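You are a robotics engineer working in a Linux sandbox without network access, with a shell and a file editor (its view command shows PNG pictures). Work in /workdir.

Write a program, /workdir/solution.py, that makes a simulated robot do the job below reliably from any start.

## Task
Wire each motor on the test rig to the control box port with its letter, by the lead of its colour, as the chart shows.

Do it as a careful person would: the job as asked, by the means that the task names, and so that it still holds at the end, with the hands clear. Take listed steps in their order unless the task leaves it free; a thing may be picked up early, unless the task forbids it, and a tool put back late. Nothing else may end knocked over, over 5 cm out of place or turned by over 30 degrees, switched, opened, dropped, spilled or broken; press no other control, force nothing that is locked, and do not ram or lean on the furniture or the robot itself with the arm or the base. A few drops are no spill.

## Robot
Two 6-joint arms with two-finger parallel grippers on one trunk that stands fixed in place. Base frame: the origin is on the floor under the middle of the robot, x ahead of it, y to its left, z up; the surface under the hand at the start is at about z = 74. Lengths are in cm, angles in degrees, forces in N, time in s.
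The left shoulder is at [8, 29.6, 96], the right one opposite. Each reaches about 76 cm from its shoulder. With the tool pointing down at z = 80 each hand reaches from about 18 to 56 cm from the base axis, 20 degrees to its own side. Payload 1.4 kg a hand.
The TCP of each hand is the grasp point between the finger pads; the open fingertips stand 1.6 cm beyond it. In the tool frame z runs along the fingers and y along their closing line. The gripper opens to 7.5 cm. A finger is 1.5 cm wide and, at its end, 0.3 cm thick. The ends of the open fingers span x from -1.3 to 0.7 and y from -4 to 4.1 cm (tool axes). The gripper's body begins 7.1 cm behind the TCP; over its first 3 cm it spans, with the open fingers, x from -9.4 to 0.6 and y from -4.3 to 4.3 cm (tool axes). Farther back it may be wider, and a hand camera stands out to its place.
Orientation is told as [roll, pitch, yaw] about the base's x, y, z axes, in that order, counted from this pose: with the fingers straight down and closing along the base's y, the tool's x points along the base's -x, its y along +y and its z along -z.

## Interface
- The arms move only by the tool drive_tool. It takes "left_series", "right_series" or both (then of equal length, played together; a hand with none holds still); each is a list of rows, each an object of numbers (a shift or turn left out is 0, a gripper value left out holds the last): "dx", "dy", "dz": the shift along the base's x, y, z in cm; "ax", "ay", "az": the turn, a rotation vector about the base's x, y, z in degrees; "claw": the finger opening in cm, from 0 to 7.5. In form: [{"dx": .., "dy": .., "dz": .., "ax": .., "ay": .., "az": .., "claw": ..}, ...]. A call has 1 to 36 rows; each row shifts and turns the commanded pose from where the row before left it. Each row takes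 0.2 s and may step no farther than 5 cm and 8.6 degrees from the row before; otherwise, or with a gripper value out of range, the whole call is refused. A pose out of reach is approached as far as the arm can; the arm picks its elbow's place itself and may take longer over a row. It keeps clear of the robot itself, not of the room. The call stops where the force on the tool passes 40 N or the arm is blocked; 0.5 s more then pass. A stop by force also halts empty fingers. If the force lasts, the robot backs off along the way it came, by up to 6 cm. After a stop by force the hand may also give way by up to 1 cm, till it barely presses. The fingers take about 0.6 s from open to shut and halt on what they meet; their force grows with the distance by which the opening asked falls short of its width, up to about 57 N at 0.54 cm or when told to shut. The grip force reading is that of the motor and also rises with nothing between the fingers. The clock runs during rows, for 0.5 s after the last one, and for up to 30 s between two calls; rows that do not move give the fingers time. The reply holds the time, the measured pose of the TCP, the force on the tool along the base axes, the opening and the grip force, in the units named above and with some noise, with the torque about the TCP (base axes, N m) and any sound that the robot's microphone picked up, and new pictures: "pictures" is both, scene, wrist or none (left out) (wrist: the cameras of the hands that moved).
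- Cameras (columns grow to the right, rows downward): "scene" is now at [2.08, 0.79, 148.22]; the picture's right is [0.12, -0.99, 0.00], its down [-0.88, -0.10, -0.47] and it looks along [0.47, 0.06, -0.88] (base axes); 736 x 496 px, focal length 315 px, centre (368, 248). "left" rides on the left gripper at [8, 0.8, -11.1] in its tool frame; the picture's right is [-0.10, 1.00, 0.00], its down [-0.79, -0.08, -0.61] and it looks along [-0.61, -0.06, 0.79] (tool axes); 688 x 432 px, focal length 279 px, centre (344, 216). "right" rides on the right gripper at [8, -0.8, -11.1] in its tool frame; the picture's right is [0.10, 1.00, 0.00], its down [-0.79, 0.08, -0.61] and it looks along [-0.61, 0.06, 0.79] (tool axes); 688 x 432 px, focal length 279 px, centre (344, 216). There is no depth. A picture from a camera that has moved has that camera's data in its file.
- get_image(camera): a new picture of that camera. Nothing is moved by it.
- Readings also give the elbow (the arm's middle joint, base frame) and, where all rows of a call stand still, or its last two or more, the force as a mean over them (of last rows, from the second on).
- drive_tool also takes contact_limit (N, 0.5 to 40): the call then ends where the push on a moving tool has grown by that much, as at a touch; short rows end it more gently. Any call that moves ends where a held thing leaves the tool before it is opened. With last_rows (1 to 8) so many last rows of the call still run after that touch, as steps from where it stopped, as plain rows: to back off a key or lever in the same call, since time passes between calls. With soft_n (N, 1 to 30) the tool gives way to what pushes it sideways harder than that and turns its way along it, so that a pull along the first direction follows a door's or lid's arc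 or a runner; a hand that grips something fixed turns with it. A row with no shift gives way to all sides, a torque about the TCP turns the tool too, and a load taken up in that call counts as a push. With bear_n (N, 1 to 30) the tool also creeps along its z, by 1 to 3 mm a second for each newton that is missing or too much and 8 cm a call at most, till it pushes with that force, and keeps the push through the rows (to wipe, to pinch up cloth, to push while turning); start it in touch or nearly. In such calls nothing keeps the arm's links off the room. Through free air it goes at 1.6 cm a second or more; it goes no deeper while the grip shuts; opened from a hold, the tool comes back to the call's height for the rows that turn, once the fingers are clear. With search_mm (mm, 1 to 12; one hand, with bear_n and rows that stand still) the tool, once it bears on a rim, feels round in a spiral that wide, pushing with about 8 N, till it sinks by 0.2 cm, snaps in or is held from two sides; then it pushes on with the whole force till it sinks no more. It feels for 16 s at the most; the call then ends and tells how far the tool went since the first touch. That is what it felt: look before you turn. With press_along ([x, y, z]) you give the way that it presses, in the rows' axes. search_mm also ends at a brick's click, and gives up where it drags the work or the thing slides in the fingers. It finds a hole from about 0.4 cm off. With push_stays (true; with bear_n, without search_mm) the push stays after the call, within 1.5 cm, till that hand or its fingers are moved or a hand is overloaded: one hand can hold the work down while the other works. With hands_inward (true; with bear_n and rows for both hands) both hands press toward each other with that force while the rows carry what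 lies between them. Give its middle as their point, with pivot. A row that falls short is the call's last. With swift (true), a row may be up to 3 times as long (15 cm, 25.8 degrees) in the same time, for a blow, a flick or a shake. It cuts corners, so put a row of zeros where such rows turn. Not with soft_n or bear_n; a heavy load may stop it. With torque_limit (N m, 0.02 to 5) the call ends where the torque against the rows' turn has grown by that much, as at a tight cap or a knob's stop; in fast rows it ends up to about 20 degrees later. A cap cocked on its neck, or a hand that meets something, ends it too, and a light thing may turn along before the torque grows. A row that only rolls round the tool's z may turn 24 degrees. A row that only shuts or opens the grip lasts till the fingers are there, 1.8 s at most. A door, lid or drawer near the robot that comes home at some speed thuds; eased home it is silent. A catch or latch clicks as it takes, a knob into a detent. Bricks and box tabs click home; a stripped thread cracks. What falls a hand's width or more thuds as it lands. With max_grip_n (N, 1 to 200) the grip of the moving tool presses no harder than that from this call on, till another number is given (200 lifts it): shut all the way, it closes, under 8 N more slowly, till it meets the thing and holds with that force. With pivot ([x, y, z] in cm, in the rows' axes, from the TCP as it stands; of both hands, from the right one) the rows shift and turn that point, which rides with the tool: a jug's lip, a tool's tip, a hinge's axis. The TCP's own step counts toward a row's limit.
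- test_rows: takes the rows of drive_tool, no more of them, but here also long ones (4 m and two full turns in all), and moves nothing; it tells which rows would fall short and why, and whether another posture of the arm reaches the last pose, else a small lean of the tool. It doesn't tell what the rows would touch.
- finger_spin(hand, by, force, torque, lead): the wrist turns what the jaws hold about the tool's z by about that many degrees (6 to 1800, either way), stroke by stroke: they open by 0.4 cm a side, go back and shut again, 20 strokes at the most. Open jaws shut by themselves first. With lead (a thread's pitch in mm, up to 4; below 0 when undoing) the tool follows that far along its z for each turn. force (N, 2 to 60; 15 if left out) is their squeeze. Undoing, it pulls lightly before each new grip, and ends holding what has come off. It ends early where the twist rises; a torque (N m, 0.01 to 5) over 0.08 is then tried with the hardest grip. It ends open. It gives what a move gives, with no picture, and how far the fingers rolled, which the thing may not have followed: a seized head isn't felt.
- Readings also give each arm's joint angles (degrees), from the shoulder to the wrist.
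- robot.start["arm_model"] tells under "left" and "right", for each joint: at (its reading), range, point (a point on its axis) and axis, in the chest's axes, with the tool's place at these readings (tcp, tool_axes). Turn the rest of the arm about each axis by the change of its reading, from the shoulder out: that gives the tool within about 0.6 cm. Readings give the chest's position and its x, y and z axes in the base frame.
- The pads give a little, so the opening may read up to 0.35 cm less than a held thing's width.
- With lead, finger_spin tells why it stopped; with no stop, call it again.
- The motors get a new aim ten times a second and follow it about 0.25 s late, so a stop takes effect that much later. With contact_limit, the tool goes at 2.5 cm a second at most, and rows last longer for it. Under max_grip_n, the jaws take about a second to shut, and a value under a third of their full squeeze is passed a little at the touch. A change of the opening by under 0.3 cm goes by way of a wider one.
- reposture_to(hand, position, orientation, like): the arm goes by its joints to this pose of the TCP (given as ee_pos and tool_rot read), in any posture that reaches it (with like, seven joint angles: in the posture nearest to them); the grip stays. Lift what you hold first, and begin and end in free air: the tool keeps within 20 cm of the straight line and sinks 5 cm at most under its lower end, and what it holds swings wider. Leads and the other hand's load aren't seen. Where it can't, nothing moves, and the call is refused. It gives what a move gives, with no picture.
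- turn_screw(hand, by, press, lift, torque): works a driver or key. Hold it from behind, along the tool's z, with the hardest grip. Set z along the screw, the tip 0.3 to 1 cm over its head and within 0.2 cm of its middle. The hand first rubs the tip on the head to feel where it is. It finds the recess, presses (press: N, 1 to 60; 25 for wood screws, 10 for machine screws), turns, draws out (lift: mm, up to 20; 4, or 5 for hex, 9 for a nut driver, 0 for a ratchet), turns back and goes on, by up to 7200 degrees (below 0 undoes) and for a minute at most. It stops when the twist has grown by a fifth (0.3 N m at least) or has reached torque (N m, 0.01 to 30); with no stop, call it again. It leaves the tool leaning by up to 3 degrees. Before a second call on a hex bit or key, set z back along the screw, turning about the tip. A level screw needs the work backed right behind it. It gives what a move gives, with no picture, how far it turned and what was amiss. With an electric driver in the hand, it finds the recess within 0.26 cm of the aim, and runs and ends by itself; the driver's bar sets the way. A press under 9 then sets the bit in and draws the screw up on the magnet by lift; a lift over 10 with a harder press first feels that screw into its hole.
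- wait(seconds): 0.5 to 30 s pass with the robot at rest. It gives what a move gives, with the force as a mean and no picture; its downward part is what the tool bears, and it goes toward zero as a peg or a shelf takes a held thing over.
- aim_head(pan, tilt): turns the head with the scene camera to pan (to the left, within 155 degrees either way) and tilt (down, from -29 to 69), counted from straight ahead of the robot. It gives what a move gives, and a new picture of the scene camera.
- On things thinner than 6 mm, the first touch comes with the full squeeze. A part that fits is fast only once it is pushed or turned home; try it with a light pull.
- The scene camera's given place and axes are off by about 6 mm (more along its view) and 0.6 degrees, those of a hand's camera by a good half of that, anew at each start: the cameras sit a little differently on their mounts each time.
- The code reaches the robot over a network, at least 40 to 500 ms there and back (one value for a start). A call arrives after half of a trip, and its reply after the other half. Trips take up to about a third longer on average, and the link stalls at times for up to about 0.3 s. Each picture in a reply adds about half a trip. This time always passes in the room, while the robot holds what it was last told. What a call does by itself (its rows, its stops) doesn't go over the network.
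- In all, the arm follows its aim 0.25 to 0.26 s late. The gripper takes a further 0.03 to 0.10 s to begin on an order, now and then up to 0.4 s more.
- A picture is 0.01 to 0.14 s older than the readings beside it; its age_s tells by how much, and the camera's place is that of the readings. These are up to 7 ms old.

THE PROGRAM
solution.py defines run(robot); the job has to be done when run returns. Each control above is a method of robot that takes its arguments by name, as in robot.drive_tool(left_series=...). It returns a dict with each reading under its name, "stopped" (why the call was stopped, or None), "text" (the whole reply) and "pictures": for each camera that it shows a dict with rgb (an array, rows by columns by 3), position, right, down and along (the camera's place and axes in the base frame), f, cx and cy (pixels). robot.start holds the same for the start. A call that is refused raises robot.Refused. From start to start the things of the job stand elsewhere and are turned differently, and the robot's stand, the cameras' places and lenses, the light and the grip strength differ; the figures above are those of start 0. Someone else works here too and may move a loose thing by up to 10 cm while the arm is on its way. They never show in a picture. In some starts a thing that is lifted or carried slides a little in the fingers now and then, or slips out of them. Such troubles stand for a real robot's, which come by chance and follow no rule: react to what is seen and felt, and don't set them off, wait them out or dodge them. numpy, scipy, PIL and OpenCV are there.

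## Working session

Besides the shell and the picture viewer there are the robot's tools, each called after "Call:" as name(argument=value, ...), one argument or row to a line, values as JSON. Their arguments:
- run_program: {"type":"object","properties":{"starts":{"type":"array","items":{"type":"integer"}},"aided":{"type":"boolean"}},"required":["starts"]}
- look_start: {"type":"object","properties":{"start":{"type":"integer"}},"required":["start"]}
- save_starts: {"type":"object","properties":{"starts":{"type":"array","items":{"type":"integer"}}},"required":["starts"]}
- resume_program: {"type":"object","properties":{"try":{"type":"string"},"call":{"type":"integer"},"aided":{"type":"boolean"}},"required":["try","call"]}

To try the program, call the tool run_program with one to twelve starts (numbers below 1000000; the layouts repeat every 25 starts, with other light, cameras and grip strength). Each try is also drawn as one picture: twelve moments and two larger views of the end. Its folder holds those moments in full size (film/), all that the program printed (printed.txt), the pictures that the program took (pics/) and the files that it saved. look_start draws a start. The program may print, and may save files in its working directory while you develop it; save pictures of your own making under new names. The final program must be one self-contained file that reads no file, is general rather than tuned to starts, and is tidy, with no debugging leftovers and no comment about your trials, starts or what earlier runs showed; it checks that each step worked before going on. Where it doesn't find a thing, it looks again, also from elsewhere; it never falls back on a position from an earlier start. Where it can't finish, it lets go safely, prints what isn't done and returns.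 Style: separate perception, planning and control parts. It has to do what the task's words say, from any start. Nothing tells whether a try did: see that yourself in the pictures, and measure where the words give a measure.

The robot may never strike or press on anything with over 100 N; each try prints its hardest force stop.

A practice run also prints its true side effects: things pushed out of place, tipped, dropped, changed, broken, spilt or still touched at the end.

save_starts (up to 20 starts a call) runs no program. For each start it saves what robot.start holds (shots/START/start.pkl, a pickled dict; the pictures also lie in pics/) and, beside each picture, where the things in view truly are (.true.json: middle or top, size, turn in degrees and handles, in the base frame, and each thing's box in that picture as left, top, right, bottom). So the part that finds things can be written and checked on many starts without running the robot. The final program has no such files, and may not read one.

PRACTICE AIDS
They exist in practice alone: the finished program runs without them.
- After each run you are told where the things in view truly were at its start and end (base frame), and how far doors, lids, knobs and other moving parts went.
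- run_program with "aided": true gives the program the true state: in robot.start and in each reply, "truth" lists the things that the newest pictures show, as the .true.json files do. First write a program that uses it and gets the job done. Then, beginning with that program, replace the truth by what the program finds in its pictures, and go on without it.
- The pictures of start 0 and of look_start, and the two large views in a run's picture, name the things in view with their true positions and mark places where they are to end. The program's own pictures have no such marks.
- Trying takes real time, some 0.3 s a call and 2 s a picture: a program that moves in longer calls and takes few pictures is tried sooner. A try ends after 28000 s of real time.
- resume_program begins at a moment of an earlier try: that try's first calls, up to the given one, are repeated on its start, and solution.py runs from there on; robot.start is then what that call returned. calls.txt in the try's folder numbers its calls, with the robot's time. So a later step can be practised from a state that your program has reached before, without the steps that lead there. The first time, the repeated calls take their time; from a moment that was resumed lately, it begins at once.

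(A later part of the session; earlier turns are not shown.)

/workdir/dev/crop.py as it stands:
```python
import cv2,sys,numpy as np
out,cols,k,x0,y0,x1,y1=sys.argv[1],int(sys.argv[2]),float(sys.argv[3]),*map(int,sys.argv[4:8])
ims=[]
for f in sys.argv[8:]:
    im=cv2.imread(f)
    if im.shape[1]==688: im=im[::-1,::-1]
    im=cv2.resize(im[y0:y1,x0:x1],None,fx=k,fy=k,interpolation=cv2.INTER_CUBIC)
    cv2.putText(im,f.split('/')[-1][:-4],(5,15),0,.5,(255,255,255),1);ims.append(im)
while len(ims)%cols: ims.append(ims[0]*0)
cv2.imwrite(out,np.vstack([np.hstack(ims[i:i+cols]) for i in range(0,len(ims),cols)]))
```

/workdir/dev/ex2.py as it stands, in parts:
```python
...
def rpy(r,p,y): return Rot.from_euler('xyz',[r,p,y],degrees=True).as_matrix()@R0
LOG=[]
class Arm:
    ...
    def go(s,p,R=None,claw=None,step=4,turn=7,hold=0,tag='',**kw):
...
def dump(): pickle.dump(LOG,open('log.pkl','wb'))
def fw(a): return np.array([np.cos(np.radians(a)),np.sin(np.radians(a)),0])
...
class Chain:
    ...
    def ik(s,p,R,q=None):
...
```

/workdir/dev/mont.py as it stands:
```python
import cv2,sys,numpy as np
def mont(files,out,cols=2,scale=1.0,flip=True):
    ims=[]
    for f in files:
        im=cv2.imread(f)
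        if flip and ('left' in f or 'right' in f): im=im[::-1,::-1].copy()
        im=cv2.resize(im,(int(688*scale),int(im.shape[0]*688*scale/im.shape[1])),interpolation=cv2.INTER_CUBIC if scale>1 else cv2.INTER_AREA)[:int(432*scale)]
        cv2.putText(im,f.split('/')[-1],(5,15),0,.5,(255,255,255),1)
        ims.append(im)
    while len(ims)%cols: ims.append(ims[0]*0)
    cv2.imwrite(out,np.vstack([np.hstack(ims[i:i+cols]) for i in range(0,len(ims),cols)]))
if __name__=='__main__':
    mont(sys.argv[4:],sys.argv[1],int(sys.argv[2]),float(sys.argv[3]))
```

View /workdir/start0/pics/000_scene.png

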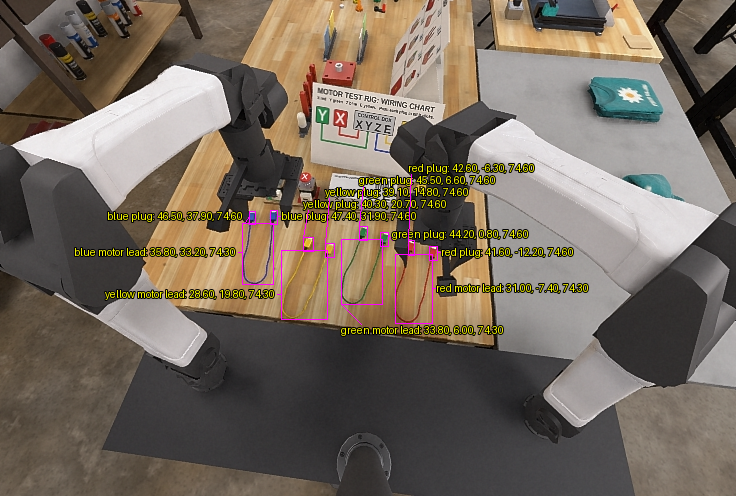

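View /workdir/v/a.png

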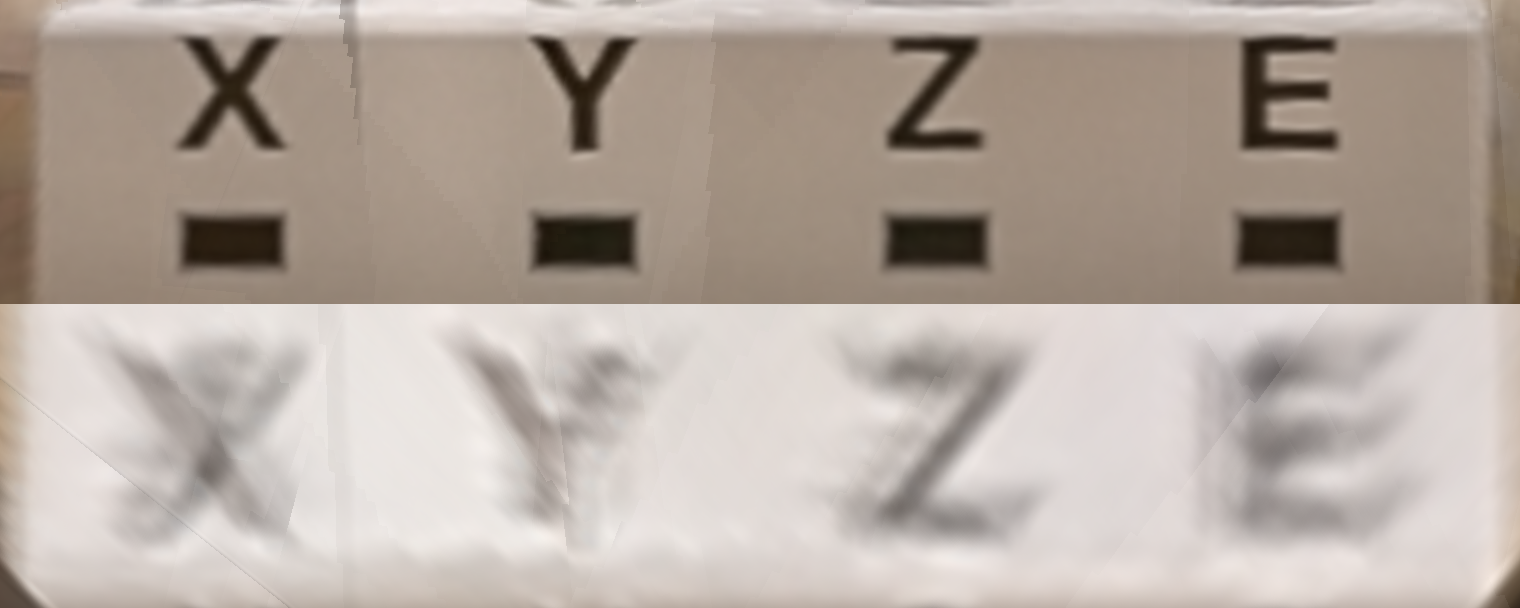

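```bash
cd /workdir; ls runs/004_start0/pics | head -50; ls runs/005_start0/pics; ls runs/008_start0/pics; cat runs/005_start0/printed.txt | head -60; cat solution.py | tail -60
```

```text
000_left.json
000_left.png
000_right.json
000_right.png
000_scene.json
000_scene.png
003_scene.json
003_scene.png
004_left.json
004_left.png
004_scene.json
004_scene.png
005_left.json
005_left.png
006_left.json
006_left.png
007_left.json
007_left.png
008_left.json
008_left.png
009_left.json
009_left.png
011_left.json
011_left.png
012_left.json
012_left.png
013_left.json
013_left.png
014_left.json
014_left.png
014_scene.json
014_scene.png
038_right.json
038_right.png
038_scene.json
038_scene.png
039_right.json
039_right.png
040_right.json
040_right.png
041_right.json
041_right.png
000_left.json
000_left.png
000_right.json
000_right.png
000_scene.json
000_scene.png
003_scene.json
003_scene.png
005_left.json
005_left.png
006_left.json
006_left.png
008_left.json
008_left.png
009_left.json
009_left.png
010_left.json
010_left.png
010_scene.json
010_scene.png
011_left.json
011_left.png
012_left.json
012_left.png
013_left.json
013_left.png
015_left.json
015_left.png
016_left.json
016_left.png
017_left.json
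017_left.png
019_left.json
019_left.png
020_left.json
020_left.png
021_left.json
021_left.png
022_left.json
022_left.png
022_scene.json
022_scene.png
000_left.json
000_left.png
000_right.json
000_right.png
000_scene.json
000_scene.png
003_scene.json
003_scene.png
008_left.json
008_left.png
008_scene.json
008_scene.png
009_left.json
009_left.png
009_scene.json
009_scene.png
010_left.json
010_left.png
010_scene.json
010_scene.png
011_left.json
011_left.png
011_scene.json
011_scene.png
012_left.json
012_left.png
012_scene.json
012_scene.png
013_left.json
013_left.png
013_scene.json
013_scene.png
014_left.json
014_left.png
014_scene.json
014_scene.png
015_left.json
015_left.png
015_scene.json
015_scene.png
016_left.json
016_left.png
016_scene.json
016_scene.png
017_left.json
017_left.png
017_scene.json
017_scene.png
018_left.json
018_left.png
018_scene.json
018_scene.png
019_left.json
019_left.png
019_scene.json
019_scene.png
020_left.json
020_left.png
020_scene.json
020_scene.png
021_left.json
021_left.png
021_scene.json
021_scene.png
022_left.json
022_left.png
022_scene.json
022_scene.png
024_left.json
024_left.png
025_scene.json
025_scene.png
 left t 1.8 cmd [28. 45. 98.] err [-0.22 -0.01  0.07] [0.3 0.3 0.1] F [-2.5, -1.8, -1.0] w 7.5 0.1 None
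 right t 4.5 cmd [ 28. -45.  98.] err [-0.15 -0.11  0.05] [-0.5  0.2 -0. ] F [-1.1, 2.0, -0.1] w 7.5 0.0 None
 left t 8.2 cmd [39.76 20.77 80.66] err [0.06 0.03 0.24] [-0.1 -0.3 -0.2] F [0.0, -0.1, 1.9] w 3.61 0.0 None
 left t 9.2 cmd [39.76 20.77 77.16] err [ 0.15 -0.01  0.2 ] [-0.2 -0.4 -0.1] F [0.2, -0.2, 2.1] w 3.61 0.1 None
 left t 10.9 cmd [39.76 20.77 75.66] err [0.12 0.01 0.14] [-0.2 -0.3 -0.1] F [-0.8, -0.5, 0.8] w 3.61 0.1 None
 left t 12.1 cmd [39.76 20.77 75.66] err [0.04 0.04 0.06] [-0.3 -0.  -0.1] F [-2.3, 0.0, 1.6] w 1.48 57.3 None
[([40.3, 20.8, 74.6], -10, 90, [74.0, 75.3]), ([39.1, 14.8, 74.6], -11, 90, [74.0, 75.2])]
    []
 left t 13.4 cmd [39.76 20.77 78.66] err [-0.17  0.05 -0.25] [-0.1  0.4 -0.2] F [1.1, 1.3, -1.2] w 1.48 56.9 None
[([40.0, 20.8, 77.3], -10, 90, [76.7, 77.9]), ([39.1, 14.8, 74.6], -11, 90, [74.0, 75.2])]
 left t 15.5 cmd [47.35 14.52 78.46] err [-0.01  0.    0.12] [-0.3  0.1 -0.3] F [-2.0, 0.8, 1.1] w 1.48 57.1 None
[([47.8, 14.7, 77.4], 1, 90, [76.8, 78.0]), ([42.6, 11.7, 74.6], -9, 90, [74.0, 75.2])]
 left t 17.5 cmd [49.35 14.52 78.46] err [-0.05 -0.05  0.07] [-0.2 -0.1 -0.2] F [-1.8, 1.2, 0.7] w 1.48 57.1 None
[([49.7, 14.5, 77.4], 0, 90, [76.7, 78.0]), ([44.6, 9.8, 74.6], -13, 90, [74.0, 75.2])]
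 left t 19.2 cmd [49.75 14.52 78.46] err [-0.01 -0.03  0.07] [-0.2 -0.1 -0.2] F [-2.9, 0.8, 0.3] w 1.46 57.4 None
[([50.2, 14.5, 77.4], 0, 90, [76.7, 78.0]), ([44.9, 9.5, 74.6], -15, 90, [74.0, 75.2])]
    []
 left t 20.9 cmd [50.15 14.52 78.46] err [-0.16 -0.04  0.11] [-0.2  0.2 -0.3] F [-2.7, -0.3, 0.8] w 1.46 56.5 None
[([50.4, 14.4, 77.4], 0, 90, [76.8, 78.0]), ([45.2, 9.2, 74.6], -15, 90, [74.0, 75.2])]
    []
 left t 22.6 cmd [50.55 14.52 78.46] err [-0.5  -0.03  0.13] [-0.1  0.8 -0.4] F [-3.8, -0.3, 2.1] w 1.46 56.8 None
[([50.4, 14.4, 77.4], 0, 89, [76.8, 78.1]), ([45.2, 9.2, 74.6], -15, 90, [74.0, 75.2])]
    []
 left t 24.4 cmd [50.95 14.52 78.46] err [-0.85 -0.02  0.16] [ 0.3  1.6 -0.4] F [-4.1, 0.9, 3.7] w 1.46 57.2 None
[([50.4, 14.5, 77.5], 0, 88, [76.8, 78.1]), ([45.2, 9.2, 74.6], -16, 90, [74.0, 75.2])]
    []
 left t 26.1 cmd [51.35 14.52 78.46] err [-1.21 -0.02  0.19] [ 0.5  2.1 -0.4] F [-5.0, 1.1, 3.3] w 1.46 57.2 None
[([50.5, 14.5, 77.5], 0, 88, [76.8, 78.2]), ([45.2, 9.2, 74.6], -16, 90, [74.0, 75.2])]
    []
 left t 27.8 cmd [51.75 14.52 78.46] err [-1.55  0.06  0.21] [ 0.7  2.9 -0.6] F [-6.5, 0.3, 5.0] w 1.46 57.3 None
[([50.5, 14.5, 77.5], 0, 87, [76.8, 78.2]), ([45.2, 9.2, 74.6], -16, 90, [74.0, 75.2])]
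    []
 left t 29.5 cmd [52.15 14.52 78.46] err [-1.9   0.07  0.26] [ 0.9  3.5 -0.6] F [-9.4, 2.5, 3.3] w 1.46 57.0 None
[([50.5, 14.5, 77.5], 0, 86, [76.8, 78.3]), ([45.3, 9.1, 74.6], -16, 90, [74.0, 75.2])]
    []
 left t 30.6 cmd [52.15 14.52 78.46] err [-1.34  0.    0.22] [ 0.6  2.7 -0.7] F [-6.6, -0.3, 3.9] w 2.97 0.0 None
[([50.6, 15.0, 76.7], -13, 110, [75.4, 78.0]), ([45.3, 9.1, 74.6], -17, 90, [74.0, 75.2])]
    []
 left t 31.8 cmd [49.15 14.52 82.46] err [ 0.16  0.15 -0.13] [-0.2  0.1 -0.2] F [6.6, -2.1, -0.9] w 2.97 0.1 None
[([50.6, 15.0, 76.7], -13, 110, [75.4, 78.0]), ([45.3, 9.1, 74.6], -17, 90, [74.0, 75.2])]
    []
        s.k=k
        s.q0=np.array(m['at'])[k]; s.lim=np.array(m['range'])[k]
        s.pt=np.array(m['point'])[k]+chest; s.ax=np.array(m['axis'])[k]; s.ax/=np.linalg.norm(s.ax,axis=1)[:,None]
        s.p0=np.array(m['tcp'])+chest; s.R0=Rot.from_matrix(np.array(m['tool_axes']).T).as_matrix()
    def fk(s,q):
        R=np.eye(3);t=np.zeros(3);A=[];P=[]
        for a,p,d in zip(s.ax,s.pt,np.radians(q-s.q0)):
            A.append(R@a);P.append(R@p+t)
            Q=Rot.from_rotvec(a*d).as_matrix()
            t=t+R@(p-Q@p);R=R@Q
        return R@s.p0+t,R@s.R0,np.array(A),np.array(P)
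    def ik(s,p,R,q=None):
        q=s.q0.copy() if q is None else q.copy()
        for i in range(80):
            pp,RR,A,P=s.fk(q)
            e=np.r_[p-pp,20*Rot.from_matrix(R@RR.T).as_rotvec()]
            if np.linalg.norm(e)<.01:break
            J=np.vstack([np.cross(A,pp-P).T,20*A.T])
            d=np.degrees(np.linalg.solve(J.T@J+1*np.eye(6),J.T@e))
            d*=min(1,15/abs(d).max())
            q=np.clip(q+d,s.lim[:,0],s.lim[:,1])
        return q,np.linalg.norm(e)
K=np.array([80,80,80,10,10,10.])
np.set_printoptions(suppress=True,linewidth=200,precision=2)
def give(ch,A,F,at):
    q=np.array(A.r[A.side+'_joint angles'])[ch.k];p,R,ax,P=ch.fk(q)
    dq=np.degrees(np.cross(ax,(p+at-P)/100)@F/K)
    p2,R2,_,_=ch.fk(q+dq)
    return p2-p,R2@R.T
def rv(R): return Rot.from_matrix(R).as_rotvec(degrees=True)
def path(A,poses,**kw):
    rows=[]
    for p,R in poses:
        rows.append(dict(zip(['dx','dy','dz','ax','ay','az'],map(float,np.r_[p-A.cp,rv(R@A.cR.T)]))));A.cp=np.array(p);A.cR=R
    r=A.robot.drive_tool(**{A.side+'_series':rows},**kw);A.read(r);LOG.append(('',A.side,r));return r
def settle(A,p,R,n=4):
    out=[]
    for i in range(n):
        e=p-A.p
        out.append(e)
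        if abs(e[1:]).max()<.02 and abs(e[0])<.08: break
        path(A,[(A.cp+e,A.cR)])
    out.append(p-A.p)
    return np.array(out).round(2).tolist()
def allp(r):
    print('     ',' '.join(f"{t['name'][0]}{t['centre']}{round(t['yaw']+90)}/{t['tilt']}/{t['foot_top_z'][1]-t['foot_top_z'][0]:.1f}" for t in r['truth'] if 'plug' in t['name']).replace(', ',','), r.get('heard',''))
def run(robot):
    L=Arm(robot,'left');R=Arm(robot,'right')
    L.go([28,45,98]);R.go([28,-45,98])
    robot.aim_head(pan=0,tilt=58)
    d=np.array([-.25,.08,.1])
    g=np.array([47.4,31.9,75.76])-.8*fw(9)-d
    L.go(g+[0,0,5],rpy(0,-30,9),claw=3.6)
    L.go(g,step=1,hold=1)
    L.go(g,claw=0)
    for p in ([46,32,80],[46,26,80],[46,20,80],[46,14,80],[46,6,80],[46,-2,80],[44,0,86],[42,0,92],[40,0,98],[38,0,106],[36,0,114],[36,20,114],[40,20,100],[44,20,90],[46,20,80]):
        allp(L.go(p,rpy(0,-30,0),step=2,pictures='both'))
    L.go([46,20,75.8],step=1)
    allp(L.go(L.cp,claw=3,pictures='wrist'))
    allp(L.go([28,45,98],pictures='scene'))
```

```bash
cd /workdir; python dev/crop.py v/a.png 1 4 190 130 560 350 runs/004_start0/pics/003_scene.png; python dev/mont.py v/b.png 2 1.1 runs/005_start0/pics/005_left.png runs/005_start0/pics/006_left.png runs/005_start0/pics/009_left.png runs/005_start0/pics/010_left.png runs/005_start0/pics/011_left.png runs/005_start0/pics/013_left.png
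```

```text
(no output)
```

View /workdir/v/a.png

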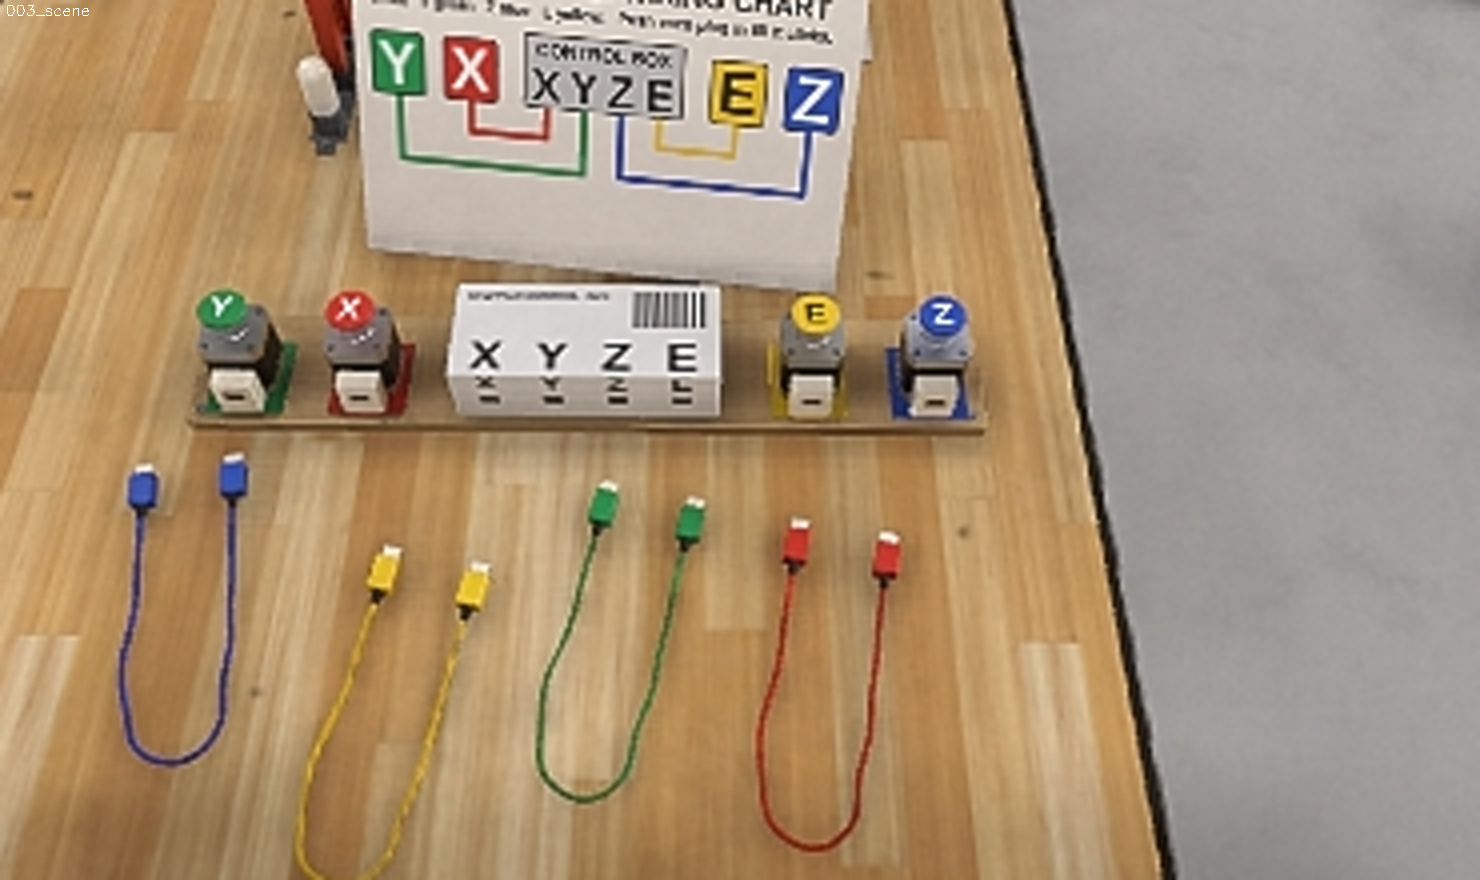

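View /workdir/v/b.png

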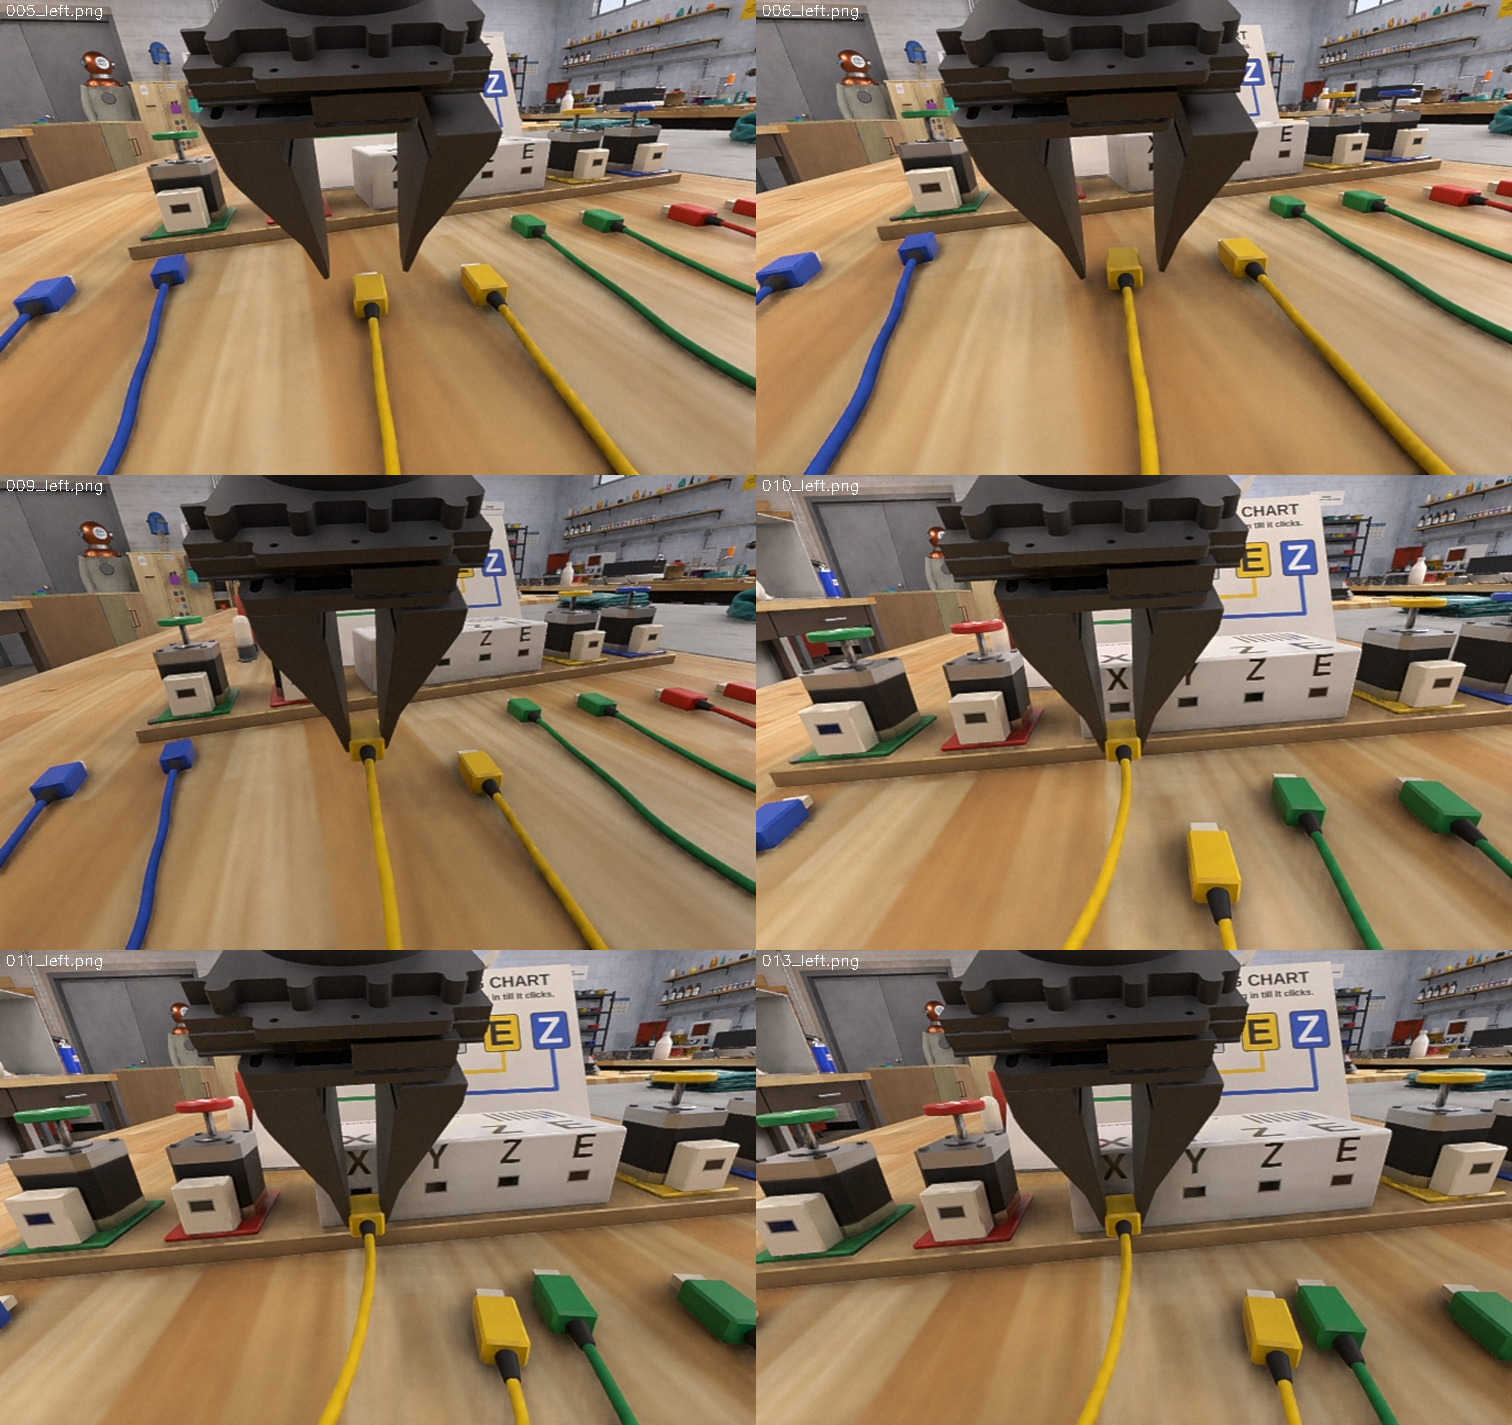

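```bash
cd /workdir; cp dev/ex2.py solution.py; cat >> solution.py <<'EOF'
def run(robot):
    st=robot.start
    A={s:Arm(robot,s) for s in('left','right')}
    C={s:Chain(st['arm_model'][s],np.array(st['chest position'])) for s in A}
    import builtins; pr=builtins.print; globals()['print']=lambda *a,**k:None
    A['left'].go([28,45,98],step=5);A['right'].go([28,-45,98],step=5)
    r=robot.aim_head(pan=0,tilt=58);LOG.append(('scene','',r))
    T=[t for t in r['truth'] if 'plug' in t['name']]
    y0=np.mean([t['centre'][1] for t in T])-4
    for s,g in(('left',1),('right',-1)):
        a=A[s];c=C[s]
        def ok(p,R): return c.ik(np.array(p,float),R)[1]<.05
        a.go([38,np.clip(y0+8*g,-20,20) if g*(y0+8*g)>-5 else -5*g,88],rpy(0,-30,0),step=5,turn=8.5,pictures='wrist',tag='cal')
        n=0
        for t in sorted(T,key=lambda t:g*t['centre'][1])[1::2]:
            yaw=t['yaw']+90;yaw=(yaw+180)%360-180
            p=np.array(t['centre'])-2*fw(yaw)+[0,0,4.2];R=rpy(0,-30,yaw)
            if abs(yaw)<60 and ok(p,R):
                a.go(p,R,claw=3.4,step=5,turn=8.5,pictures='wrist',tag='hover')
        for y in(y0+g*18,y0+g*4):
            p=[46.5,y,79.5];R=rpy(0,-30,0)
            if ok(p,R): a.go(p,R,claw=1.6,step=5,turn=8.5,pictures='wrist',tag='pre')
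        a.go([28,g*45,98],rpy(0,0,0),step=5,turn=8.5)
    dump()
    pr('t',a.r['t'])
EOF
```

```text
(no output)
```

Call:
run_program(
  starts=[1,2,5,7,14,16],
  aided=true,
)

```text
start 1: the program ran to its end; ended at 29 s after 18 calls; force stops 0; side effects: none; picture: runs/009_start1/film.png
truly, at the start (base frame, cm): blue motor lead middle [31.1, 21.7, 74.3]; blue plug middle [40.5, 28.6, 74.6], turned -69.0 degrees; blue plug middle [42.7, 23.0, 74.6], turned -69.0 degrees; yellow motor lead middle [25.2, 4.6, 74.3]; yellow plug middle [36.0, 9.0, 74.6], turned -83.0 degrees; yellow plug middle [36.7, 3.0, 74.6], turned -83.0 degrees; green motor lead middle [28.4, -5.3, 74.3]; green plug middle [39.5, -1.7, 74.6], turned -87.0 degrees; green plug middle [39.8, -7.7, 74.6], turned -87.0 degrees; red motor lead middle [31.5, -17.6, 74.3]; red plug middle [42.5, -13.7, 74.6], turned -85.0 degrees; red plug middle [43.0, -19.7, 74.6], turned -85.0 degrees; wiring chart middle [66.9, -1.1, 83.8], turned -94.0 degrees
truly, at the end (base frame, cm): blue motor lead middle [31.1, 21.7, 74.3]; blue plug middle [40.5, 28.6, 74.6], turned -69.0 degrees; blue plug middle [42.7, 23.0, 74.6], turned -69.0 degrees; yellow motor lead middle [25.2, 4.6, 74.3]; yellow plug middle [36.0, 9.0, 74.6], turned -83.0 degrees; yellow plug middle [36.7, 3.0, 74.6], turned -83.0 degrees; green motor lead middle [28.4, -5.3, 74.3]; green plug middle [39.5, -1.7, 74.6], turned -87.0 degrees; green plug middle [39.8, -7.7, 74.6], turned -87.0 degrees; red motor lead middle [31.5, -17.6, 74.3]; red plug middle [42.5, -13.7, 74.6], turned -85.0 degrees; red plug middle [43.0, -19.7, 74.6], turned -85.0 degrees
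t 29.0

start 2: the program ran to its end; ended at 36 s after 18 calls; force stops 0; side effects: none; picture: runs/009_start2/film.png
truly, at the start (base frame, cm): blue motor lead middle [27.3, 21.0, 74.3]; blue plug middle [38.9, 20.6, 74.6], turned -107.0 degrees; blue plug middle [37.2, 14.9, 74.6], turned -107.0 degrees; yellow motor lead middle [30.8, -0.2, 74.3]; yellow plug middle [41.8, 3.7, 74.6], turned -85.0 degrees; yellow plug middle [42.2, -2.3, 74.6], turned -86.0 degrees; green motor lead middle [32.9, -12.8, 74.3]; green plug middle [42.7, -6.3, 74.6], turned -71.0 degrees; green plug middle [44.6, -12.0, 74.6], turned -71.0 degrees; red motor lead middle [33.7, -26.4, 74.3]; red plug middle [44.5, -21.9, 74.6], turned -82.0 degrees; red plug middle [45.3, -27.8, 74.6], turned -82.0 degrees
truly, at the end (base frame, cm): blue motor lead middle [27.3, 21.0, 74.3]; blue plug middle [38.9, 20.6, 74.6], turned -107.0 degrees; blue plug middle [37.2, 14.9, 74.6], turned -107.0 degrees; yellow motor lead middle [30.8, -0.2, 74.3]; yellow plug middle [41.8, 3.7, 74.6], turned -85.0 degrees; yellow plug middle [42.2, -2.3, 74.6], turned -86.0 degrees; green motor lead middle [32.9, -12.8, 74.3]; green plug middle [42.7, -6.3, 74.6], turned -71.0 degrees; green plug middle [44.6, -12.0, 74.6], turned -71.0 degrees; red motor lead middle [33.7, -26.4, 74.3]; red plug middle [44.5, -21.9, 74.6], turned -82.0 degrees; red plug middle [45.3, -27.8, 74.6], turned -82.0 degrees
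t 36.2

start 5: the program ran to its end; ended at 32 s after 18 calls; force stops 0; side effects: none; picture: runs/009_start5/film.png
truly, at the start (base frame, cm): blue motor lead middle [34.4, 15.7, 74.3]; blue plug middle [41.9, 24.6, 74.6], turned -54.0 degrees; blue plug middle [45.4, 19.7, 74.6], turned -55.0 degrees; yellow motor lead middle [29.0, 7.0, 74.5]; yellow plug middle [39.6, 11.9, 74.6], turned -78.0 degrees; yellow plug middle [40.4, 7.2, 74.7], turned -76.0 degrees; green motor lead middle [31.6, 3.4, 74.4]; green plug middle [43.1, 1.1, 74.6], turned -115.0 degrees; green plug middle [40.5, -4.2, 74.6], turned -116.0 degrees; red motor lead middle [28.8, -17.5, 74.3]; red plug middle [38.2, -10.5, 74.6], turned -68.0 degrees; red plug middle [40.4, -16.0, 74.6], turned -68.0 degrees; wiring chart middle [70.3, -2.4, 83.8], turned -90.0 degrees
truly, at the end (base frame, cm): blue motor lead middle [34.4, 15.7, 74.3]; blue plug middle [41.9, 24.6, 74.6], turned -54.0 degrees; blue plug middle [45.4, 19.7, 74.6], turned -55.0 degrees; yellow motor lead middle [29.0, 7.0, 74.5]; yellow plug middle [39.6, 11.9, 74.6], turned -78.0 degrees; yellow plug middle [40.4, 7.2, 74.7], turned -76.0 degrees; green motor lead middle [31.6, 3.4, 74.4]; green plug middle [43.1, 1.1, 74.6], turned -115.0 degrees; green plug middle [40.5, -4.2, 74.6], turned -116.0 degrees; red motor lead middle [28.8, -17.5, 74.3]; red plug middle [38.2, -10.5, 74.6], turned -68.0 degrees; red plug middle [40.4, -16.0, 74.6], turned -68.0 degrees
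t 32.2

start 7: the program ran to its end; ended at 29 s after 18 calls; force stops 0; side effects: none; picture: runs/009_start7/film.png
truly, at the start (base frame, cm): blue motor lead middle [34.3, 13.0, 74.3]; blue plug middle [45.9, 14.2, 74.6], turned -99.0 degrees; blue plug middle [45.0, 8.2, 74.6], turned -99.0 degrees; yellow motor lead middle [33.8, -4.4, 74.4]; yellow plug middle [44.9, -0.8, 74.6], turned -87.0 degrees; yellow plug middle [45.2, -6.9, 74.6], turned -88.0 degrees; green motor lead middle [29.8, -9.2, 74.4]; green plug middle [40.8, -13.2, 74.6], turned -122.0 degrees; green plug middle [37.4, -18.0, 74.6], turned -126.0 degrees; red motor lead middle [33.0, -23.6, 74.3]; red plug middle [44.7, -23.4, 74.6], turned -104.0 degrees; red plug middle [43.2, -29.2, 74.6], turned -104.0 degrees
truly, at the end (base frame, cm): blue motor lead middle [34.3, 13.0, 74.3]; blue plug middle [45.9, 14.2, 74.6], turned -99.0 degrees; blue plug middle [45.0, 8.2, 74.6], turned -99.0 degrees; yellow motor lead middle [33.8, -4.4, 74.4]; yellow plug middle [44.9, -0.8, 74.6], turned -87.0 degrees; yellow plug middle [45.2, -6.9, 74.6], turned -88.0 degrees; green motor lead middle [29.8, -9.2, 74.4]; green plug middle [40.8, -13.2, 74.6], turned -122.0 degrees; green plug middle [37.4, -18.0, 74.6], turned -126.0 degrees; red motor lead middle [33.0, -23.6, 74.3]; red plug middle [44.7, -23.4, 74.6], turned -104.0 degrees; red plug middle [43.2, -29.2, 74.6], turned -104.0 degrees
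t 29.4

start 14: the program ran to its end; ended at 29 s after 17 calls; force stops 0; side effects: none; picture: runs/009_start14/film.png
truly, at the start (base frame, cm): blue motor lead middle [35.1, 21.6, 74.3]; blue plug middle [43.6, 29.7, 74.6], turned -61.0 degrees; blue plug middle [46.4, 24.4, 74.6], turned -62.0 degrees; yellow motor lead middle [29.2, 13.1, 74.3]; yellow plug middle [41.3, 12.1, 74.6], turned -103.0 degrees; yellow plug middle [39.1, 9.3, 74.6], turned -94.0 degrees; green motor lead middle [31.1, -5.7, 74.3]; green plug middle [42.4, -2.5, 74.6], turned -89.0 degrees; green plug middle [42.4, -8.5, 74.6], turned -89.0 degrees; red motor lead middle [28.3, -23.7, 74.3]; red plug middle [37.2, -16.1, 74.6], turned -64.0 degrees; red plug middle [39.8, -21.5, 74.6], turned -64.0 degrees
truly, at the end (base frame, cm): blue motor lead middle [35.1, 21.6, 74.3]; blue plug middle [43.6, 29.7, 74.6], turned -61.0 degrees; blue plug middle [46.4, 24.4, 74.6], turned -62.0 degrees; yellow motor lead middle [29.2, 13.1, 74.3]; yellow plug middle [41.3, 12.1, 74.6], turned -103.0 degrees; yellow plug middle [39.1, 9.3, 74.6], turned -94.0 degrees; green motor lead middle [31.1, -5.7, 74.3]; green plug middle [42.4, -2.5, 74.6], turned -89.0 degrees; green plug middle [42.4, -8.5, 74.6], turned -89.0 degrees; red motor lead middle [28.3, -23.7, 74.3]; red plug middle [37.2, -16.1, 74.6], turned -64.0 degrees; red plug middle [39.8, -21.5, 74.6], turned -64.0 degrees
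t 29.4

start 16: the program ran to its end; ended at 30 s after 16 calls; force stops 0; side effects: none; picture: runs/009_start16/film.png
truly, at the start (base frame, cm): blue motor lead middle [34.0, 16.3, 74.4]; blue plug middle [45.8, 18.0, 74.6], turned -89.0 degrees; blue plug middle [44.7, 15.1, 74.6], turned -80.0 degrees; yellow motor lead middle [38.1, 15.1, 74.6]; yellow plug middle [45.9, 7.6, 74.7], turned 58.0 degrees; yellow plug middle [39.1, 4.5, 74.6], turned -6.0 degrees; green motor lead middle [35.1, -7.3, 74.3]; green plug middle [46.4, -4.3, 74.6], turned -90.0 degrees; green plug middle [46.4, -10.3, 74.6], turned -90.0 degrees; red motor lead middle [35.1, -17.1, 74.3]; red plug middle [46.1, -21.0, 74.6], turned -125.0 degrees; red plug middle [42.7, -26.0, 74.6], turned -125.0 degrees
truly, at the end (base frame, cm): blue motor lead middle [34.0, 16.3, 74.4]; blue plug middle [45.8, 18.0, 74.6], turned -89.0 degrees; blue plug middle [44.7, 15.1, 74.6], turned -80.0 degrees; yellow motor lead middle [38.1, 15.1, 74.6]; yellow plug middle [45.9, 7.6, 74.7], turned 58.0 degrees; yellow plug middle [39.1, 4.5, 74.6], turned -6.0 degrees; green motor lead middle [35.1, -7.3, 74.3]; green plug middle [46.4, -4.3, 74.6], turned -90.0 degrees; green plug middle [46.4, -10.3, 74.6], turned -90.0 degrees; red motor lead middle [35.1, -17.1, 74.3]; red plug middle [46.1, -21.0, 74.6], turned -125.0 degrees; red plug middle [42.7, -26.0, 74.6], turned -125.0 degrees
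t 30.3
```

```bash
cd /workdir; ls runs; ls -la --time-style=full-iso runs/*/printed.txt
```

```text
002_start1
004_start0
005_start0
006_start0
007_start0
008_start0
009_start1
009_start14
009_start16
009_start2
009_start5
009_start7
-rw-r--r-- 1 agent agent 5331 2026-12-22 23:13:29.639776458 +0000 runs/004_start0/printed.txt
-rw-r--r-- 1 agent agent 3253 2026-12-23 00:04:00.403887230 +0000 runs/005_start0/printed.txt
-rw-r--r-- 1 agent agent 1105 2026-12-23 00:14:12.119909588 +0000 runs/006_start0/printed.txt
-rw-r--r-- 1 agent agent 5471 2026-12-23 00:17:14.143916240 +0000 runs/007_start0/printed.txt
-rw-r--r-- 1 agent agent 6514 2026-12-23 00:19:22.275920923 +0000 runs/008_start0/printed.txt
-rw-r--r-- 1 agent agent    7 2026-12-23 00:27:21.739938447 +0000 runs/009_start1/printed.txt
-rw-r--r-- 1 agent agent    7 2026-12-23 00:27:25.315938578 +0000 runs/009_start14/printed.txt
-rw-r--r-- 1 agent agent    7 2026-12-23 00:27:43.163939231 +0000 runs/009_start16/printed.txt
-rw-r--r-- 1 agent agent    7 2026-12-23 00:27:26.675938628 +0000 runs/009_start2/printed.txt
-rw-r--r-- 1 agent agent    7 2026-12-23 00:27:49.795939473 +0000 runs/009_start5/printed.txt
-rw-r--r-- 1 agent agent    7 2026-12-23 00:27:25.131938571 +0000 runs/009_start7/printed.txt
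```

```bash
cd /workdir; python dev/crop.py v/a.png 2 2 170 130 570 370 runs/009_start*/pics/003_scene.png; ls runs/009_start5/pics | grep png; python dev/mont.py v/b.png 3 .75 $(ls runs/009_start5/pics/*.png | grep -v 000_ | grep -v scene)
```

```text
000_left.png
000_right.png
000_scene.png
003_scene.png
004_left.png
005_left.png
006_left.png
008_left.png
009_left.png
010_left.png
011_left.png
014_right.png
015_right.png
017_right.png
018_right.png
019_right.png
020_right.png
```

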